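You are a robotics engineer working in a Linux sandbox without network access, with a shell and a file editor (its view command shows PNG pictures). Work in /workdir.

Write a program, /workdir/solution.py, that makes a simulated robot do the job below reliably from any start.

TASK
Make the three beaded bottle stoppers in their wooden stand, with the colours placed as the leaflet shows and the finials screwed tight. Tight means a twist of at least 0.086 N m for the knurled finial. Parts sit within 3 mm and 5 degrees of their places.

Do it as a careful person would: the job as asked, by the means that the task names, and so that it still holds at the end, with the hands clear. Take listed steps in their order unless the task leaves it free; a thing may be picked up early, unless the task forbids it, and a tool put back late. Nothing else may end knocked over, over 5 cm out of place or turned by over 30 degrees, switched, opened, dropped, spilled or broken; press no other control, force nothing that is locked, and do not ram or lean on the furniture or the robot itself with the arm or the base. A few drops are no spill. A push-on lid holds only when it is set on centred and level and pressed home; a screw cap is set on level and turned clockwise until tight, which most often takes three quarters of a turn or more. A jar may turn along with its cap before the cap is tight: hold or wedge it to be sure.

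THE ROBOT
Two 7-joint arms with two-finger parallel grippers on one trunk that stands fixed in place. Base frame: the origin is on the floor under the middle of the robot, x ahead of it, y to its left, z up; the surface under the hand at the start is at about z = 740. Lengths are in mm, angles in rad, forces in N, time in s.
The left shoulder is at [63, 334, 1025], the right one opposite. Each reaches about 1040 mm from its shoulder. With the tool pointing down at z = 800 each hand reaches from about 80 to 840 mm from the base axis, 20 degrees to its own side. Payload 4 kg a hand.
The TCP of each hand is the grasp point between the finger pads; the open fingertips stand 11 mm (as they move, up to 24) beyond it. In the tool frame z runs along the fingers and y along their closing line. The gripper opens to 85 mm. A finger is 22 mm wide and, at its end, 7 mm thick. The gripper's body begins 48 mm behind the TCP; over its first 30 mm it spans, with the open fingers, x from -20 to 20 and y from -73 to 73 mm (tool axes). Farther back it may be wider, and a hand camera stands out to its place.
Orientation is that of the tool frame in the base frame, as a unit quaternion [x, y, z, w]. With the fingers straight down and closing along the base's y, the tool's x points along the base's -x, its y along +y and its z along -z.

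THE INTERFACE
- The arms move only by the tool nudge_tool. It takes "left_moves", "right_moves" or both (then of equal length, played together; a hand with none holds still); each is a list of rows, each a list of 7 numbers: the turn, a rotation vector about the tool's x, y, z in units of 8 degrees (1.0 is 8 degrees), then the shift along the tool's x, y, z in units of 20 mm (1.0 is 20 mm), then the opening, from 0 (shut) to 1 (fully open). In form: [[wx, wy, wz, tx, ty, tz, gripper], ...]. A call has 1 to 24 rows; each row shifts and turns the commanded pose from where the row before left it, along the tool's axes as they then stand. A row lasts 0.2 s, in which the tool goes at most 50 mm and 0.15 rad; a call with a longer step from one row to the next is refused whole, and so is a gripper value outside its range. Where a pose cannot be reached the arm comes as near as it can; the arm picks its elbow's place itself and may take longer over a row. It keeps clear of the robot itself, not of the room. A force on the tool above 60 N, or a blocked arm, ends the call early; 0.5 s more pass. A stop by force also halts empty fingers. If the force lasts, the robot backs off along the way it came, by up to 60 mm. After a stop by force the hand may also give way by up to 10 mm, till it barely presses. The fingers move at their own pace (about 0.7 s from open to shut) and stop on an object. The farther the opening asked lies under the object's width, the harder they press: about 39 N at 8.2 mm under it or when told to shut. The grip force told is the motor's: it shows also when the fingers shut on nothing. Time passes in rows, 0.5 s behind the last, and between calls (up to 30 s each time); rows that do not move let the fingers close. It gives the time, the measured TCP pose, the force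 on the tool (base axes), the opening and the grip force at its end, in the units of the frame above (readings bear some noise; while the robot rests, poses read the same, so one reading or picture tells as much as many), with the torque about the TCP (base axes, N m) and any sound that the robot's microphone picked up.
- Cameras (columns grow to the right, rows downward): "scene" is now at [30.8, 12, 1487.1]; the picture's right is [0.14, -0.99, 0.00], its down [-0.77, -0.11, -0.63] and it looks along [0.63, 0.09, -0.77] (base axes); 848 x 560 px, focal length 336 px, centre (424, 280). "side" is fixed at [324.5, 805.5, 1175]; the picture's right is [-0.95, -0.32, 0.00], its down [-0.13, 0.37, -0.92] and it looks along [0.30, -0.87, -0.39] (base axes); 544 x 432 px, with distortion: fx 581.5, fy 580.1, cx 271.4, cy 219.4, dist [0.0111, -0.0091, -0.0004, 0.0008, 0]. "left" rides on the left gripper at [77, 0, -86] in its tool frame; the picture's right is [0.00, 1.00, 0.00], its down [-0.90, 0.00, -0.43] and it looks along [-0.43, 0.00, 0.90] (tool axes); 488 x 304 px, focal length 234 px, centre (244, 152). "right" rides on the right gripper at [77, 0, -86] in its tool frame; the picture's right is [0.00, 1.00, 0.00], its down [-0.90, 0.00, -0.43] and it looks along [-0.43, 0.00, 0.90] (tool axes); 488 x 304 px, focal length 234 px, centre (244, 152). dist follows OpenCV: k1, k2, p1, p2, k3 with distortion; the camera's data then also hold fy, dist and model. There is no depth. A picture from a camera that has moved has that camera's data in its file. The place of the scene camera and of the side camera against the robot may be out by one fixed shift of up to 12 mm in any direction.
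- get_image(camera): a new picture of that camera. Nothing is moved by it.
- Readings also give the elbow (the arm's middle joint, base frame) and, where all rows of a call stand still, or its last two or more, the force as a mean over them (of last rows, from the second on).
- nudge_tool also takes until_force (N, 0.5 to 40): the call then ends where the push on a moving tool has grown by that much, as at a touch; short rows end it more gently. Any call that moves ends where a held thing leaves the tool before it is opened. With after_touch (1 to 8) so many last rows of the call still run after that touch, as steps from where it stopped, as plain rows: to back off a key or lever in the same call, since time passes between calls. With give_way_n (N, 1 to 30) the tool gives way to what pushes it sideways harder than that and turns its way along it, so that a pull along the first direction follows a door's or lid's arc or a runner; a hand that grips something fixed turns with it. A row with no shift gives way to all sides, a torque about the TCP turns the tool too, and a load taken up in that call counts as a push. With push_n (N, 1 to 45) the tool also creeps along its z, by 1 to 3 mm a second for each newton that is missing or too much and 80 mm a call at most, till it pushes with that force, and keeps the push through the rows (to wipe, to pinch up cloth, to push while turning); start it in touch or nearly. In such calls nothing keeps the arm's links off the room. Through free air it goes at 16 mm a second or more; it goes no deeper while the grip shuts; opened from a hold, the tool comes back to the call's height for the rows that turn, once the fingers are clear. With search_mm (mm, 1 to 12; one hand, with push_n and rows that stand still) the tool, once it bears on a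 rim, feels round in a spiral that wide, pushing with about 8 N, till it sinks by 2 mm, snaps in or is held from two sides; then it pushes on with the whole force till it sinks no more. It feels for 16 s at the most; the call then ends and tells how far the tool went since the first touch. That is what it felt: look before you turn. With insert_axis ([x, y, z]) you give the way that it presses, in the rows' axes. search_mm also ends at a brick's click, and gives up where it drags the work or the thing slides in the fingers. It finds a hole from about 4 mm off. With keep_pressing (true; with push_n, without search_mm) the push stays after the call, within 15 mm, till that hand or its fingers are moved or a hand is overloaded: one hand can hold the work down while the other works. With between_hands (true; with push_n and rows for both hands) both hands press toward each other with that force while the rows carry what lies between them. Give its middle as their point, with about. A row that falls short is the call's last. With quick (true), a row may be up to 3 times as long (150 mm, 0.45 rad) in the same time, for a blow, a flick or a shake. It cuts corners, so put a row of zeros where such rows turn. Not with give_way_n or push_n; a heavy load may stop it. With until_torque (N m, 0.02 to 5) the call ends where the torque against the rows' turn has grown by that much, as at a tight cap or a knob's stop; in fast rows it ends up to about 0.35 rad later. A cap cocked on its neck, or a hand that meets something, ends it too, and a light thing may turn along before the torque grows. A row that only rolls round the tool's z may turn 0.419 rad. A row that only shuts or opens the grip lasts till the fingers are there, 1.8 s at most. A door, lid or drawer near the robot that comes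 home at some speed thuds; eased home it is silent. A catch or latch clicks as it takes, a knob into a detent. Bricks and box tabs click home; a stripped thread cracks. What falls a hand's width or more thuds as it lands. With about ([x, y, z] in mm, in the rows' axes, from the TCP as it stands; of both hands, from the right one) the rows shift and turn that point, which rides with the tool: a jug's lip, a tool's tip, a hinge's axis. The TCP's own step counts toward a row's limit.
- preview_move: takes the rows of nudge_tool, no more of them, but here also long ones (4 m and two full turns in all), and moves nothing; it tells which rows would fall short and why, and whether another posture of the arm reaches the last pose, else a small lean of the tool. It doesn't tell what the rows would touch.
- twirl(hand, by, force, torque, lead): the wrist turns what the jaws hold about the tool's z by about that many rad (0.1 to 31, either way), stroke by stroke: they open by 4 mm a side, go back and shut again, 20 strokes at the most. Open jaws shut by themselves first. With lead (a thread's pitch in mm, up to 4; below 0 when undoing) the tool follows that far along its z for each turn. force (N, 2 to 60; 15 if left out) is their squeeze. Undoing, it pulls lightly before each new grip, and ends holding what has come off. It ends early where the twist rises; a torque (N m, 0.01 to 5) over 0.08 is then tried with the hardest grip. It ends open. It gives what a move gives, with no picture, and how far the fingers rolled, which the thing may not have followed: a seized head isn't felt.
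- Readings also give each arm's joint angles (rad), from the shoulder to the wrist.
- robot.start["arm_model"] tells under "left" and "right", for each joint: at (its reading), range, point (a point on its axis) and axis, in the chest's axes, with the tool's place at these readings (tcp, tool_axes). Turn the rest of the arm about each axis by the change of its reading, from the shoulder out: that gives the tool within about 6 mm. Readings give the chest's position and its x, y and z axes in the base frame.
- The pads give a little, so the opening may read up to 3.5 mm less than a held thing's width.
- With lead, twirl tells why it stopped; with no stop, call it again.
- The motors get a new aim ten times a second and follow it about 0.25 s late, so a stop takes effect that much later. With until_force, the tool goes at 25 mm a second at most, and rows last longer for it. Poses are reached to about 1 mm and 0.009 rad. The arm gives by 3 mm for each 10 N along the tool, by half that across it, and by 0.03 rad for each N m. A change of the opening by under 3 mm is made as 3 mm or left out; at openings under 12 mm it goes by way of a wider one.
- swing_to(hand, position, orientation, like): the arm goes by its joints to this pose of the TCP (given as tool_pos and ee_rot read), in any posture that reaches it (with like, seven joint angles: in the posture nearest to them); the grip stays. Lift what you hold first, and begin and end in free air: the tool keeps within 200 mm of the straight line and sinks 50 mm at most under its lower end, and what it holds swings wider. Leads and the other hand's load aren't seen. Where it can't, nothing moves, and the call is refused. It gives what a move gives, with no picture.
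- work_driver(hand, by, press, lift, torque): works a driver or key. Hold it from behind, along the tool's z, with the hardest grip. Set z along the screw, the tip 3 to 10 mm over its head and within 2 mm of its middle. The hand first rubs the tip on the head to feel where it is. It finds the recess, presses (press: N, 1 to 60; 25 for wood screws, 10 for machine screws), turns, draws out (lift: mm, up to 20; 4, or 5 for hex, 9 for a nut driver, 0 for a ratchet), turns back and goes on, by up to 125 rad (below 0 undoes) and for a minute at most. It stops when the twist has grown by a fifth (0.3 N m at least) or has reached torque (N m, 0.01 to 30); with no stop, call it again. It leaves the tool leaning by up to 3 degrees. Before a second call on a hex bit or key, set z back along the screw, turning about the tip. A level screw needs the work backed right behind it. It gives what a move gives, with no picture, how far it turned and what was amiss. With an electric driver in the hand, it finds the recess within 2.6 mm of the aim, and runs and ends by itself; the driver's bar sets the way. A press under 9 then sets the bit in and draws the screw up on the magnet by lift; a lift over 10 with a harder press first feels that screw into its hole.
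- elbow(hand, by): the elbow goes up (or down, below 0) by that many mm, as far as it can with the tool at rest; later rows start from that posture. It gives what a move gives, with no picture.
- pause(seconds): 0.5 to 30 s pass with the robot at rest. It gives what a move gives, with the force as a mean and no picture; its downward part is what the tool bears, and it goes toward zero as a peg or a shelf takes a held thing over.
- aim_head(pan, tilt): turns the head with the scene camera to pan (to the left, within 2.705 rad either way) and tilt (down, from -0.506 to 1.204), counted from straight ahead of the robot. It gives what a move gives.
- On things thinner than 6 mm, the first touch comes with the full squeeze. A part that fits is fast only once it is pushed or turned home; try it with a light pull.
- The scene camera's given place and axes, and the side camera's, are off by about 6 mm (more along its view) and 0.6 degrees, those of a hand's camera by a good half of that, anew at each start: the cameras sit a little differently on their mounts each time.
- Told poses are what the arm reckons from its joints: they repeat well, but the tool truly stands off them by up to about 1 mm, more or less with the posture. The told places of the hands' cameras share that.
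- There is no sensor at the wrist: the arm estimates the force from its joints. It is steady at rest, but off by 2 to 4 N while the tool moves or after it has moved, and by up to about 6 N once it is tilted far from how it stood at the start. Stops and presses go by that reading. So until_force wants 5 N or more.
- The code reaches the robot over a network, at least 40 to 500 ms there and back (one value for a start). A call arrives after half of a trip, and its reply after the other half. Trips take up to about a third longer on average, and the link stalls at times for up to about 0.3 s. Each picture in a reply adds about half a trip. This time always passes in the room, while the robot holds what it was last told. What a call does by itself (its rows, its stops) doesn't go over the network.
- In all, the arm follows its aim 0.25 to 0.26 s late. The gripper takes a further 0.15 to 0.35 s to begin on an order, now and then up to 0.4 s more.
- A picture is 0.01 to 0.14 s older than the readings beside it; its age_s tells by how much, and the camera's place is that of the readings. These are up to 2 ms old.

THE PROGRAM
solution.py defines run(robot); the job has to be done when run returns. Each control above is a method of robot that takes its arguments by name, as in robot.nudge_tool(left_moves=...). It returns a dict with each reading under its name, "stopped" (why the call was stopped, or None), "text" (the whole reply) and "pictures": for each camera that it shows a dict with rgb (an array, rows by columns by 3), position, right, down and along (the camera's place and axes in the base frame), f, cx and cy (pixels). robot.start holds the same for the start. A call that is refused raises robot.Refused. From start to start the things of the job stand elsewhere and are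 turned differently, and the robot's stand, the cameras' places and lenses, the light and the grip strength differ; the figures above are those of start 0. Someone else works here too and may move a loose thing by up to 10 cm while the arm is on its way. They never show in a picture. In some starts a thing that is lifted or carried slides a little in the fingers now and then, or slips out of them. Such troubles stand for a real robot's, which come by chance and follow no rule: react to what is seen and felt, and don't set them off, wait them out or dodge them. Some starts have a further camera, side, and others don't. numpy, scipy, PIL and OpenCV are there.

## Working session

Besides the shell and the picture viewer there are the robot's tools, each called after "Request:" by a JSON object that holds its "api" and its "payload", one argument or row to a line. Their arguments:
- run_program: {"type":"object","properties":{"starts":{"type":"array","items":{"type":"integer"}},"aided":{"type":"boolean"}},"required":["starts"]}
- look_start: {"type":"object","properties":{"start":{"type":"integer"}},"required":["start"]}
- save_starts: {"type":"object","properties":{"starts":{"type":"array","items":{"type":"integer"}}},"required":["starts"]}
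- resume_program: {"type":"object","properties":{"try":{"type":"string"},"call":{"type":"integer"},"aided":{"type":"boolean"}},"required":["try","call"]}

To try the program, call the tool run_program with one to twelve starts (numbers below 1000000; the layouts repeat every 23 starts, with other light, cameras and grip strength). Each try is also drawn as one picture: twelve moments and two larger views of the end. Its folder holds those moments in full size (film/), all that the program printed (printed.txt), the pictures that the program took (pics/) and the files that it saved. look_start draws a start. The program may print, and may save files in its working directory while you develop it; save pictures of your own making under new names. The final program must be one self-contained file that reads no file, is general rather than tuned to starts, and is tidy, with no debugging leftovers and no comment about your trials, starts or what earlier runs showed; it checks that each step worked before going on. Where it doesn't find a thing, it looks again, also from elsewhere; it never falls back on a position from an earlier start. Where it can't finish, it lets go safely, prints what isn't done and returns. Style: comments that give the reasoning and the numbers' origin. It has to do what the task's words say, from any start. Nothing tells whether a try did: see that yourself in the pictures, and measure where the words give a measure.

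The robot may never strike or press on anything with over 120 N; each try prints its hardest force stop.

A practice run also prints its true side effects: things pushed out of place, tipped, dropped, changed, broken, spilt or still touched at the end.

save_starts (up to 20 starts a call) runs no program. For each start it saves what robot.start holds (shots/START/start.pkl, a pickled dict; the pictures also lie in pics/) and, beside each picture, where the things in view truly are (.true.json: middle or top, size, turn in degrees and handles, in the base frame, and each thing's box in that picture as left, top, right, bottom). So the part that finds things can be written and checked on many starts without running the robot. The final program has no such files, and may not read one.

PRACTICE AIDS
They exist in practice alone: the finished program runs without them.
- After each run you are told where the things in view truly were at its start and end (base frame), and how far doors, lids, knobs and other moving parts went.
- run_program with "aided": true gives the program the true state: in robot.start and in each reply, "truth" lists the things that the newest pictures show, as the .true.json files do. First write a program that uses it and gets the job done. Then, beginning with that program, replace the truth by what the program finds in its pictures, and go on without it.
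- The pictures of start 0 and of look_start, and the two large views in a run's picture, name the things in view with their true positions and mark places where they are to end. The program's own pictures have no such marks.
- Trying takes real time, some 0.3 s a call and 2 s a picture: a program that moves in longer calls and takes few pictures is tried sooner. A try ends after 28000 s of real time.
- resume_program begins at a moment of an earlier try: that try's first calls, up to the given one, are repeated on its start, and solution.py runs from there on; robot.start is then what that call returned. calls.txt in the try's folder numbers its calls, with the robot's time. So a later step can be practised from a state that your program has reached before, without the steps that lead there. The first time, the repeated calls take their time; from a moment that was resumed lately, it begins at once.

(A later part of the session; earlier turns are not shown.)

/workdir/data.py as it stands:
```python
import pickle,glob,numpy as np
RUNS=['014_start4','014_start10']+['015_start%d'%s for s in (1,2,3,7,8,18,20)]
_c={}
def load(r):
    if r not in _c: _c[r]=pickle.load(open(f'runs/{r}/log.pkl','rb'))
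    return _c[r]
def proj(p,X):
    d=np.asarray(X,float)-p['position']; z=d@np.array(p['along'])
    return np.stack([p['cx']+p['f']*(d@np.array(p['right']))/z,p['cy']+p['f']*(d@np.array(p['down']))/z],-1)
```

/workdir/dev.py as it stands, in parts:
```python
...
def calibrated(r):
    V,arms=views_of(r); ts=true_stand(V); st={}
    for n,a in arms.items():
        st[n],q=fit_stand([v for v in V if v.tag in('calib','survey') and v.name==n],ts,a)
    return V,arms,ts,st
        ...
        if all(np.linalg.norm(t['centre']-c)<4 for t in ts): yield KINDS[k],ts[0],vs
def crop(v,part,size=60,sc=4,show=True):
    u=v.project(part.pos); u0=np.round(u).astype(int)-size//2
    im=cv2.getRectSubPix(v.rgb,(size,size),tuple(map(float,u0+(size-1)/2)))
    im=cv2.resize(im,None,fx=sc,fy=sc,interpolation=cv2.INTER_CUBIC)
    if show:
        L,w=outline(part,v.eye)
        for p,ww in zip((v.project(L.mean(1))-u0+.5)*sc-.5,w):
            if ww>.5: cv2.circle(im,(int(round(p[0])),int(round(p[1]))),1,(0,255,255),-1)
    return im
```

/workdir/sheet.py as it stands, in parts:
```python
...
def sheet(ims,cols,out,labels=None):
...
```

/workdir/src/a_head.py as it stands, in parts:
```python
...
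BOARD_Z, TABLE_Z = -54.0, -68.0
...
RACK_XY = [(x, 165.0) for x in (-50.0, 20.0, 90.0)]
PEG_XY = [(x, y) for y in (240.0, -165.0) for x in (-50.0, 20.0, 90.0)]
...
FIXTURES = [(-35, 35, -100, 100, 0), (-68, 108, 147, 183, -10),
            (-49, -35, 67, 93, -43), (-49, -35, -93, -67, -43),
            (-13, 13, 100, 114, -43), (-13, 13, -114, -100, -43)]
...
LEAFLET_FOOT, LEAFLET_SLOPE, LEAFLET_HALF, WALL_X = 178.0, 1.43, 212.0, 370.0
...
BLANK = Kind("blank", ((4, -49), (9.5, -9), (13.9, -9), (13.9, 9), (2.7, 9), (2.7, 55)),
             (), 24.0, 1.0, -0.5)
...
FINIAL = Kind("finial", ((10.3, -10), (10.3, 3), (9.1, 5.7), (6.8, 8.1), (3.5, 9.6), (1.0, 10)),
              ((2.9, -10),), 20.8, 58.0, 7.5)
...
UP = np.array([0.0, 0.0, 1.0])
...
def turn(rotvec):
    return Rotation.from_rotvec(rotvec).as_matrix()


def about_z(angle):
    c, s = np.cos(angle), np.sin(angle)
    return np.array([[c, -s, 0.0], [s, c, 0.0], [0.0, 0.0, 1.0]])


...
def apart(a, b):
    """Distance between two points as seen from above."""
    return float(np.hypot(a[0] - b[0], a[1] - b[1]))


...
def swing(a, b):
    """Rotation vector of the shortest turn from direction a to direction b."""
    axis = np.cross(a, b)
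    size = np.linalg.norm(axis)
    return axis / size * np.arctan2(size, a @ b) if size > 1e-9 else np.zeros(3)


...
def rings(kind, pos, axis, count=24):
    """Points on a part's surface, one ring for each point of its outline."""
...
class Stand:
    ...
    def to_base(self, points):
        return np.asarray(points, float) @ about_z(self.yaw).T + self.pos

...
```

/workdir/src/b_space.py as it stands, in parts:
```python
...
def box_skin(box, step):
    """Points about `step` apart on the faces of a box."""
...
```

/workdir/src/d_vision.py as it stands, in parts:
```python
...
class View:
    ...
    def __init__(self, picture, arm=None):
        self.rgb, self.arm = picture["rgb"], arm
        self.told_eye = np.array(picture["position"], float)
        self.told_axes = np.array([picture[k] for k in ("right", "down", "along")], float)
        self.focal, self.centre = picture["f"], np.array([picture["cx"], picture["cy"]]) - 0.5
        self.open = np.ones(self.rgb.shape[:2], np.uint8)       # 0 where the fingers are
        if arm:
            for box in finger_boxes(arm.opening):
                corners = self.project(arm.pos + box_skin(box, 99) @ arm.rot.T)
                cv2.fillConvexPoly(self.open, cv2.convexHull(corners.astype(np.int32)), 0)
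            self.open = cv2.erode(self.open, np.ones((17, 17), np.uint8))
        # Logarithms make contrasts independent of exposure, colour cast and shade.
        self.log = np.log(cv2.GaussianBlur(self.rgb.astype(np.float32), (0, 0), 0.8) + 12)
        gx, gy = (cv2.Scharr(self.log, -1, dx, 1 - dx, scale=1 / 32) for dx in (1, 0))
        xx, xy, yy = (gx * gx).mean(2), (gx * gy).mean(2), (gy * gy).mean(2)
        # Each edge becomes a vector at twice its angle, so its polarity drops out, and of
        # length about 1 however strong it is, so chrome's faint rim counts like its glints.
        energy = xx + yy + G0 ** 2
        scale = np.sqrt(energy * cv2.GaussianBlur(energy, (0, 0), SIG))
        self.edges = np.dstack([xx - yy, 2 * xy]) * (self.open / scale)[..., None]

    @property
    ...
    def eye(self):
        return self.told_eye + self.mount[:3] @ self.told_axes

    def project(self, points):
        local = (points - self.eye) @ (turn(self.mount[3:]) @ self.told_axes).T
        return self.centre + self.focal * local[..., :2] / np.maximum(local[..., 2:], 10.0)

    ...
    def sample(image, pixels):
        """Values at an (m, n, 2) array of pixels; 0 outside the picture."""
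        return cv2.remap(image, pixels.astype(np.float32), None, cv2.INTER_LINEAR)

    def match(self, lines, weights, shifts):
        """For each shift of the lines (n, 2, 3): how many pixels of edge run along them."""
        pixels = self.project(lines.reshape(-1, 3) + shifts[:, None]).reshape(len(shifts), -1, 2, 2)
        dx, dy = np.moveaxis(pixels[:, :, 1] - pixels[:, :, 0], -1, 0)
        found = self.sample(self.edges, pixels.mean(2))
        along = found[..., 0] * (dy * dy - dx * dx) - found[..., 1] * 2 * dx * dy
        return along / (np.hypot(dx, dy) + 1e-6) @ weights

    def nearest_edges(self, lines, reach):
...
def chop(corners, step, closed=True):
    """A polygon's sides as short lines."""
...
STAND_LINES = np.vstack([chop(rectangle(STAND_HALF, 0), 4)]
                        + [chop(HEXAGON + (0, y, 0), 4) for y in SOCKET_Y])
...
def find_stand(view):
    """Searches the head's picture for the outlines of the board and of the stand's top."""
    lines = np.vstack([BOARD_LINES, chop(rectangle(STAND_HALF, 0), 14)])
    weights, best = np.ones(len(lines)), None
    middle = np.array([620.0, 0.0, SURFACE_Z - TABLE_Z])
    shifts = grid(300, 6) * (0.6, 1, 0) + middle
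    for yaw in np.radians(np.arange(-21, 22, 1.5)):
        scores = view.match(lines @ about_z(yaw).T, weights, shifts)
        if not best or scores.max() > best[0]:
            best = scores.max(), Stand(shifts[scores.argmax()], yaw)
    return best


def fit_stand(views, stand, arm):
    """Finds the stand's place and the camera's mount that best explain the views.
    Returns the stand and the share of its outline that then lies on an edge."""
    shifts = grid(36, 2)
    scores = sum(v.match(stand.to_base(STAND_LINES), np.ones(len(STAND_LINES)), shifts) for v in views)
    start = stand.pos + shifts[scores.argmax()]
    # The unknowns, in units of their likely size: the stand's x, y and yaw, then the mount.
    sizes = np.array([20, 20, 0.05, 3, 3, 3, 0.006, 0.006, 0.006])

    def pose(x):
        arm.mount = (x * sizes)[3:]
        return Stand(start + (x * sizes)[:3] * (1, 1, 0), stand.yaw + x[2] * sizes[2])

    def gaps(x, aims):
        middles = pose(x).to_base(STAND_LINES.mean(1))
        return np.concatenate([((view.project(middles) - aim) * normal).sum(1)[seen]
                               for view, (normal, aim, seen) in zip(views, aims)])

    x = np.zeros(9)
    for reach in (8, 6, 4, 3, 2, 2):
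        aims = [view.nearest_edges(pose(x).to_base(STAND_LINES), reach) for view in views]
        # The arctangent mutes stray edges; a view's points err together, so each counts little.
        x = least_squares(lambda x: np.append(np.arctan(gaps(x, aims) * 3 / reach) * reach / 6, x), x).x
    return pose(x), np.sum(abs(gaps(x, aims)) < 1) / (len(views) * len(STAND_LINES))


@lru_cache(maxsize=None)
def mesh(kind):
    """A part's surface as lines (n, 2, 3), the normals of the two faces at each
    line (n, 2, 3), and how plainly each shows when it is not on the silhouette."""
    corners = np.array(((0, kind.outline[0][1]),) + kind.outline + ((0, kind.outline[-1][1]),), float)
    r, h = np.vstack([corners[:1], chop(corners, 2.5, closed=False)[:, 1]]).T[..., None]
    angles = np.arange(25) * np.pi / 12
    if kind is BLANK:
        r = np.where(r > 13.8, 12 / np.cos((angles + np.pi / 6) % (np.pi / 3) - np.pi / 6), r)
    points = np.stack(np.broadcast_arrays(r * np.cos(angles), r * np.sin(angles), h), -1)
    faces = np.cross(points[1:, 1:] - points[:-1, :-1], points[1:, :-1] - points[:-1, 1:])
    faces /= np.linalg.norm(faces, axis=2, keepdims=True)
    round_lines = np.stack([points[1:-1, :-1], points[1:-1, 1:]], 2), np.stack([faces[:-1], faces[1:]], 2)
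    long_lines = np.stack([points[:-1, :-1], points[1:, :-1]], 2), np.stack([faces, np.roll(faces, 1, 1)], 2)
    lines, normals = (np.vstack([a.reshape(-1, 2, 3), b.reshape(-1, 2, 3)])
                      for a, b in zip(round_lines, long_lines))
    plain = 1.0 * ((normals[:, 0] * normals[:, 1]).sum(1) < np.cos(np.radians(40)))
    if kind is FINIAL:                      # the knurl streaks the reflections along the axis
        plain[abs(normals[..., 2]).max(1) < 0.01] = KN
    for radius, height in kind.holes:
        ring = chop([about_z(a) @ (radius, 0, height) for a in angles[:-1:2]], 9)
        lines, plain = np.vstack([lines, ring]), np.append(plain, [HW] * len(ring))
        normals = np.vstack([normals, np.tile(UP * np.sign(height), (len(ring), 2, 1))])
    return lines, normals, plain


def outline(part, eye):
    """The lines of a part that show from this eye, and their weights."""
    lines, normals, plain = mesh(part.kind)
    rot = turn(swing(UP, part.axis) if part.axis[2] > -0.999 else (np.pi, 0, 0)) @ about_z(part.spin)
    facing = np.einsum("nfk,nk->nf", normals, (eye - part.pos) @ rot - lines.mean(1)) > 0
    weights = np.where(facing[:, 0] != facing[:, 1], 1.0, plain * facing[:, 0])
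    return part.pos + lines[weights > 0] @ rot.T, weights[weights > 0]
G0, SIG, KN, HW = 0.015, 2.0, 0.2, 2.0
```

View /workdir/v/a.png

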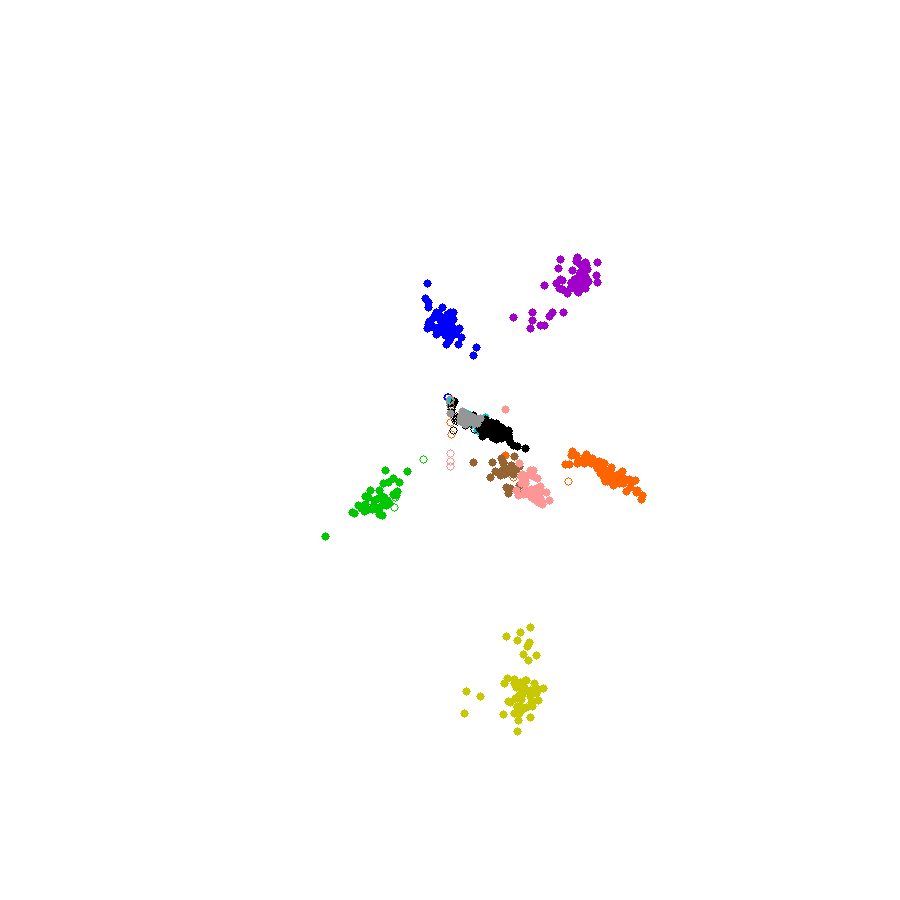

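```bash
cd /workdir && python - <<'E'
s=open('src/d_vision.py').read()
s=s.replace('''        self.edges = np.dstack([xx - yy, 2 * xy]) * (self.open / scale)[..., None]
''','''        # The third plane marks strong contrast of any direction, such as glints.
        glints = (xx + yy) / (xx + yy + 0.07 ** 2)
        self.edges = np.dstack([(xx - yy) / scale, 2 * xy / scale, glints]) * self.open[..., None]
''')
s=s.replace('''        return along / (np.hypot(dx, dy) + 1e-6) @ weights
''','''        length = np.hypot(dx, dy) + 1e-6
        return along / length @ weights + (0 if glints is None else found[..., 2] * length @ glints)
''')
s=s.replace("def match(self, lines, weights, shifts):","def match(self, shifts, lines, weights, glints=None):")
s=s.replace("view.match(lines @ about_z(yaw).T, weights, shifts)","view.match(shifts, lines @ about_z(yaw).T, weights)")
s=s.replace("v.match(stand.to_base(STAND_LINES), np.ones(len(STAND_LINES)), shifts)","v.match(shifts, stand.to_base(STAND_LINES), np.ones(len(STAND_LINES)))")
i=s.index('@lru_cache(maxsize=None)\ndef mesh')
s=s[:i]+'''@lru_cache(maxsize=None)
def mesh(kind):
    """A part's surface as lines (n, 2, 3), with the normals of the two faces at each
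    (n, 2, 3) and which of them are creases, lie on the knurl or ring the dome."""
    corners = np.array(((0, kind.outline[0][1]),) + kind.outline + ((0, kind.outline[-1][1]),), float)
    r, h = np.vstack([corners[:1], chop(corners, 2.5, closed=False)[:, 1]]).T[..., None]
    angles = np.arange(25) * np.pi / 12
    if kind is BLANK:
        r = np.where(r > 13.8, 12 / np.cos((angles + np.pi / 6) % (np.pi / 3) - np.pi / 6), r)
    points = np.stack(np.broadcast_arrays(r * np.cos(angles), r * np.sin(angles), h), -1)
    faces = np.cross(points[1:, 1:] - points[:-1, :-1], points[1:, :-1] - points[:-1, 1:])
    faces /= np.linalg.norm(faces, axis=2, keepdims=True)
    round_lines = np.stack([points[1:-1, :-1], points[1:-1, 1:]], 2), np.stack([faces[:-1], faces[1:]], 2)
    long_lines = np.stack([points[:-1, :-1], points[1:, :-1]], 2), np.stack([faces, np.roll(faces, 1, 1)], 2)
    lines, normals = (np.vstack([a.reshape(-1, 2, 3), b.reshape(-1, 2, 3)])
                      for a, b in zip(round_lines, long_lines))
    crease = (normals[:, 0] * normals[:, 1]).sum(1) < np.cos(np.radians(50))
    for radius, height in kind.holes:
        ring = chop([about_z(a) @ (radius, 0, height) for a in angles[:-1:2]], 9)
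        lines, crease = np.vstack([lines, ring]), np.append(crease, [True] * len(ring))
        normals = np.vstack([normals, np.tile(UP * np.sign(height), (len(ring), 2, 1))])
    level = lines[:, 0, 2] == lines[:, 1, 2]
    knurled = (abs(normals[..., 2]) < 0.01).sum(1) * (kind is FINIAL)
    dome = level & (lines[:, 0, 2] > 4) & (kind is FINIAL)
    return lines, normals, crease | (knurled == 1), (knurled == 2) & ~level, dome


def outline(part, eye, floor=0.0):
    """The lines of a part that show from this eye, with their weights as edges and as glints.

    Chrome mirrors the table, so a finial's silhouette alone hardly tells how it lies.
    But its knurl draws streaks along the axis and its dome is full of glints.
    """
    lines, normals, crease, knurl, dome = mesh(part.kind)
    rot = turn(swing(UP, part.axis) if part.axis[2] > -0.999 else (np.pi, 0, 0)) @ about_z(part.spin)
    sight = (eye - part.pos) @ rot - lines.mean(1)
    facing = np.einsum("nfk,nk->nf", normals, sight / np.linalg.norm(sight, axis=1, keepdims=True))
    front = facing > 0
    edge = (front[:, 0] != front[:, 1]) | (crease & front[:, 0])
    square = np.maximum(facing.min(1), 0)
    weights, glints = np.where(edge, 1.0, 0.9 * knurl * square), 0.35 * dome * square
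    lines = part.pos + lines @ rot.T
    shown = (weights + glints > 0) & (lines[..., 2].min(1) > floor - 0.5)
    return lines[shown], weights[shown], glints[shown]
G0, SIG = 0.015, 2.0
'''
open('src/d_vision.py','w').write(s)
s=open('dev.py').read()
s=s.replace("L,w=outline(part,v.eye)","L,w,_=outline(part,v.eye,floor)").replace("show=True):","show=True,floor=0):").replace("if ww>.5:","if ww>.99:")
open('dev.py','w').write(s)
E
cat > x8.py <<'E'
from dev import *
from scipy.ndimage import maximum_filter
STEP=2.
xs,ys=np.arange(-330,331,STEP),np.arange(-560,561,STEP)
X,Y=np.meshgrid(xs,ys,indexing='ij')
Z=np.where((abs(X)<160)&(abs(Y)<310),BOARD_Z,TABLE_Z)+12
def solids(st):
    out=[st.to_base(box_skin((x0,x1,y0,y1,BOARD_Z,top),999)) for x0,x1,y0,y1,top in FIXTURES]
    out+=[rings(BLANK,st.to_base((x,y,-1)),UP)[k].reshape(-1,3) for x,y in RACK_XY for k in (slice(2,4),slice(4,6))]
    out.append(st.to_base([(x,y,z) for y in (-212,212) for x,z in ((LEAFLET_FOOT,TABLE_Z),(370,200),(370,TABLE_Z))]))
    return out
def objectness(v,st,g0):
    free=v.open.copy()
    for s in solids(st): cv2.fillConvexPoly(free,cv2.convexHull(np.round(v.project(s)).astype(np.int32)),0)
    free=cv2.erode(free,np.ones((5,5),np.uint8),borderValue=0).astype(np.float32)
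    gx,gy=(cv2.Scharr(v.log,-1,dx,1-dx,scale=1/32) for dx in (1,0))
    xx,xy,yy=(gx*gx).mean(2),(gx*gy).mean(2),(gy*gy).mean(2)
    k=v.focal/(v.eye[2]-760)
    if v.arm is None: k=.36
    T=np.dstack([xx-yy,2*xy,xx+yy])/(xx+yy+g0**2)[...,None]*free[...,None]
    T=cv2.GaussianBlur(T,(0,0),7*k); cov=cv2.GaussianBlur(free,(0,0),7*k)
    c=(T[...,2]-np.hypot(T[...,0],T[...,1]))
    px=v.project(st.to_base(np.dstack([X,Y,Z])))
    return v.sample(c,px),v.sample(cov*free,px)
ims=[]
g0=float(sys.argv[1])
for r in RUNS:
    V,arms,ts,st=calibrated(r)
    O=[objectness(v,st[v.name],g0) for v in V if v.tag=='survey']
    M=sum(o*w for o,w in O)/(sum(w*w for o,w in O)+.3)
    pk=np.argwhere((M==maximum_filter(M,9))&(M>.03)); pk=pk[np.argsort(-M[tuple(pk.T)])]
    T={(t['name'],tuple(t['centre'])) for v in V if v.tag=='survey' for t in v.truth if 'bead' in t['name'] or 'finial' in t['name']}
    line=[]
    for i,j in pk[:22]:
        p=ts.to_base((xs[i],ys[j],0)); n=min(T,key=lambda t:apart(t[1],p)); d=apart(n[1],p)
        peg=min(apart(q,(xs[i],ys[j])) for q in PEG_XY)<10
        line.append(f"{M[i,j]:.2f}"+(f"{n[0][:2]}{d:.0f}" if d<14 else 'peg' if peg else f"({xs[i]:.0f},{ys[j]:.0f})"))
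    print(r,' '.join(line))
    ims.append(np.clip(M[::-1,::-1]*500,0,255)+40*(sum(w for o,w in O)[::-1,::-1]>.5))
sheet(ims,3,'v/a.png')
E
python x8.py 0.04
```

```text
014_start4 0.66ye3 0.65pu2 0.63bl4 0.55gr4 0.50or5 0.45(-146,280) 0.36kn2 0.36wh2 0.36peg 0.34(-146,236) 0.25kn8 0.23(42,78) 0.23peg 0.23(42,-92) 0.21peg 0.19(40,-60) 0.17kn2 0.17(-116,-258) 0.15(156,310) 0.14(150,300) 0.13(-138,310) 0.13(68,300)
014_start10 0.76bl1 0.72or4 0.71gr4 0.69ye3 0.66pu2 0.57kn2 0.54kn4 0.52wh3 0.51kn5 0.44(-146,278) 0.41peg 0.35peg 0.33peg 0.32(42,70) 0.25(42,-62) 0.22(158,-310) 0.19(-158,-310) 0.17(156,310) 0.16(152,300) 0.14(-68,296) 0.14(68,298) 0.13(-40,204)
015_start1 0.78bl3 0.73gr6 0.71or2 0.71ye3 0.68pu2 0.62kn1 0.57wh0 0.56kn2 0.52kn2 0.44(-146,278) 0.41peg 0.37peg 0.36peg 0.29(42,66) 0.28(42,-92) 0.25(40,-62) 0.24(242,-256) 0.23(216,-226) 0.23(180,-258) 0.22(152,-304) 0.22(-152,-306) 0.21(230,-238)
015_start2 0.70bl2 0.67ye3 0.67or1 0.66pu2 0.64gr9 0.60kn1 0.54wh0 0.53kn2 0.44kn1 0.44(-148,282) 0.40peg 0.36peg 0.35(-146,236) 0.33peg 0.31(44,-90) 0.30(42,76) 0.23(158,-310) 0.20(-152,-306) 0.15(156,310) 0.15(112,146) 0.14(114,184) 0.14(-70,298)
015_start3 0.72bl2 0.68ye3 0.67pu2 0.66or3 0.66gr1 0.58kn3 0.56wh0 0.50kn1 0.47(-146,280) 0.42peg 0.37kn3 0.37(-146,240) 0.34peg 0.33peg 0.29(42,-92) 0.27(40,-62) 0.27(42,80) 0.24(158,-310) 0.20(-152,-308) 0.15(158,310) 0.15(112,146) 0.12(114,184)
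015_start7 0.70or4 0.70bl2 0.69ye0 0.67pu0 0.65kn2 0.62gr2 0.55wh0 0.53kn3 0.43(-146,278) 0.40peg 0.40(-146,242) 0.34kn5 0.33peg 0.31peg 0.27(42,-92) 0.24(42,68) 0.22(152,-304) 0.21(178,228) 0.19(-154,-308) 0.16(112,146) 0.15(156,310) 0.14(152,298)
015_start8 0.73bl4 0.69ye0 0.67pu2 0.66gr4 0.65or1 0.54wh2 0.49kn4 0.47kn4 0.45(-146,280) 0.40peg 0.39kn1 0.38(-146,240) 0.35peg 0.26(44,-90) 0.25(42,80) 0.21(156,-310) 0.20(-152,-306) 0.17(156,310) 0.15(152,300) 0.14(-68,296) 0.14(112,146) 0.13(68,298)
015_start18 0.75bl1 0.70or2 0.69gr3 0.67ye4 0.65pu0 0.59kn1 0.54wh0 0.50kn4 0.47kn2 0.42peg 0.41(-146,280) 0.35peg 0.35peg 0.35(-146,236) 0.30(42,78) 0.29(44,-88) 0.24(158,-310) 0.20(-152,-306) 0.15(156,310) 0.15(112,146) 0.14(152,300) 0.13(-68,298)
015_start20 0.74bl4 0.69or0 0.67ye3 0.66pu2 0.61gr5 0.55kn1 0.51wh0 0.49kn9 0.46kn2 0.42peg 0.41(-146,280) 0.39(-146,238) 0.38peg 0.30(44,-92) 0.27(42,78) 0.20(-152,-308) 0.16(152,300) 0.15(112,146) 0.15(156,310) 0.14(-68,296) 0.14(68,298) 0.13(114,178)
```

View /workdir/v/a.png

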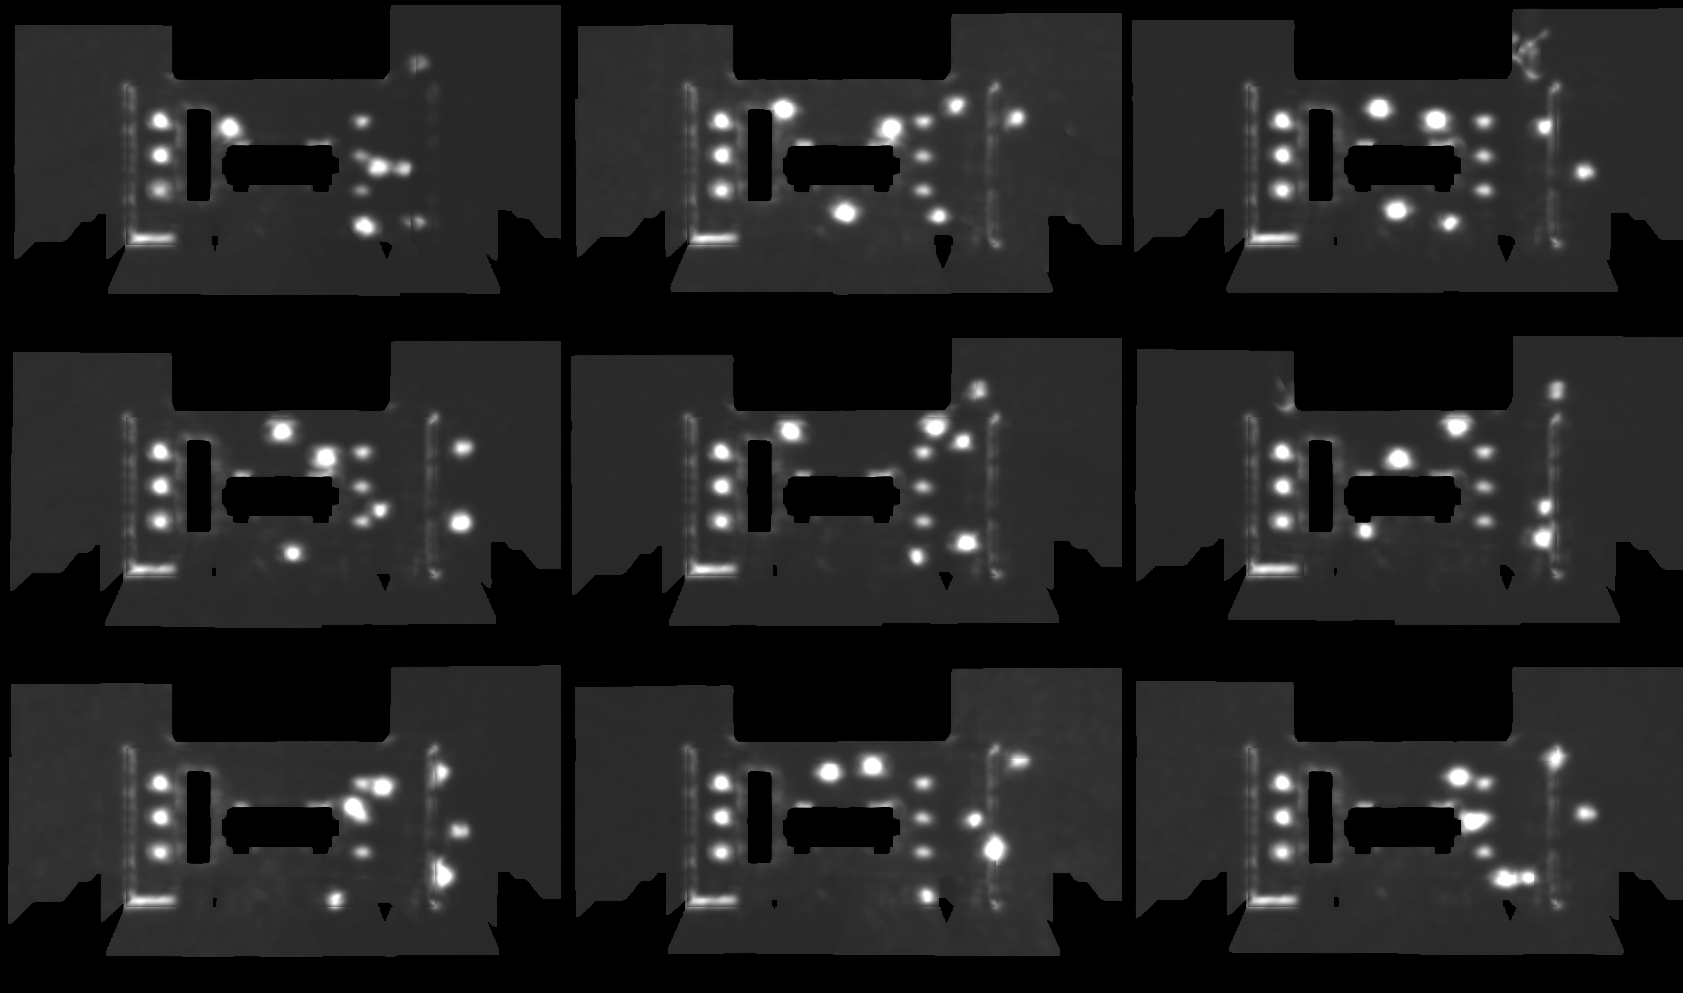

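```bash
cd /workdir && cat > x9.py <<'E'
from dev import *
ims=[]
for r in RUNS[:6]:
    V,arms,ts,st=calibrated(r)
    for v in V:
        if v.tag!='leaflet': continue
        s,y=np.meshgrid(np.arange(160,-20,-1.),np.arange(160,-160,-1.),indexing='ij')
        a=np.arctan(LEAFLET_SLOPE)
        P=st[v.name].to_base(np.dstack([LEAFLET_FOOT+4+s*np.cos(a),y,TABLE_Z+s*np.sin(a)]))
        im=v.sample(v.rgb,v.project(P)); im=cv2.resize(im,None,fx=1.5,fy=1.5,interpolation=cv2.INTER_CUBIC)
        ims.append(im)
        if r==RUNS[3] and v.name=='left':
            big=cv2.resize(v.sample(v.rgb,v.project(P)),None,fx=5,fy=5,interpolation=cv2.INTER_CUBIC)
            for k in range(0,320,20): cv2.putText(big,str(160-k),(k*5,12),0,.45,(255,0,0),1); big[:,k*5:k*5+1][::6]=(255,0,0)
            for k in range(0,180,20): cv2.putText(big,str(160-k),(0,k*5),0,.45,(255,0,0),1); big[k*5][::6]=(255,0,0)
            cv2.imwrite('v/b.png',big[...,::-1])
sheet(ims,4,'v/a.png')
E
python x9.py
```

```text
(no output)
```

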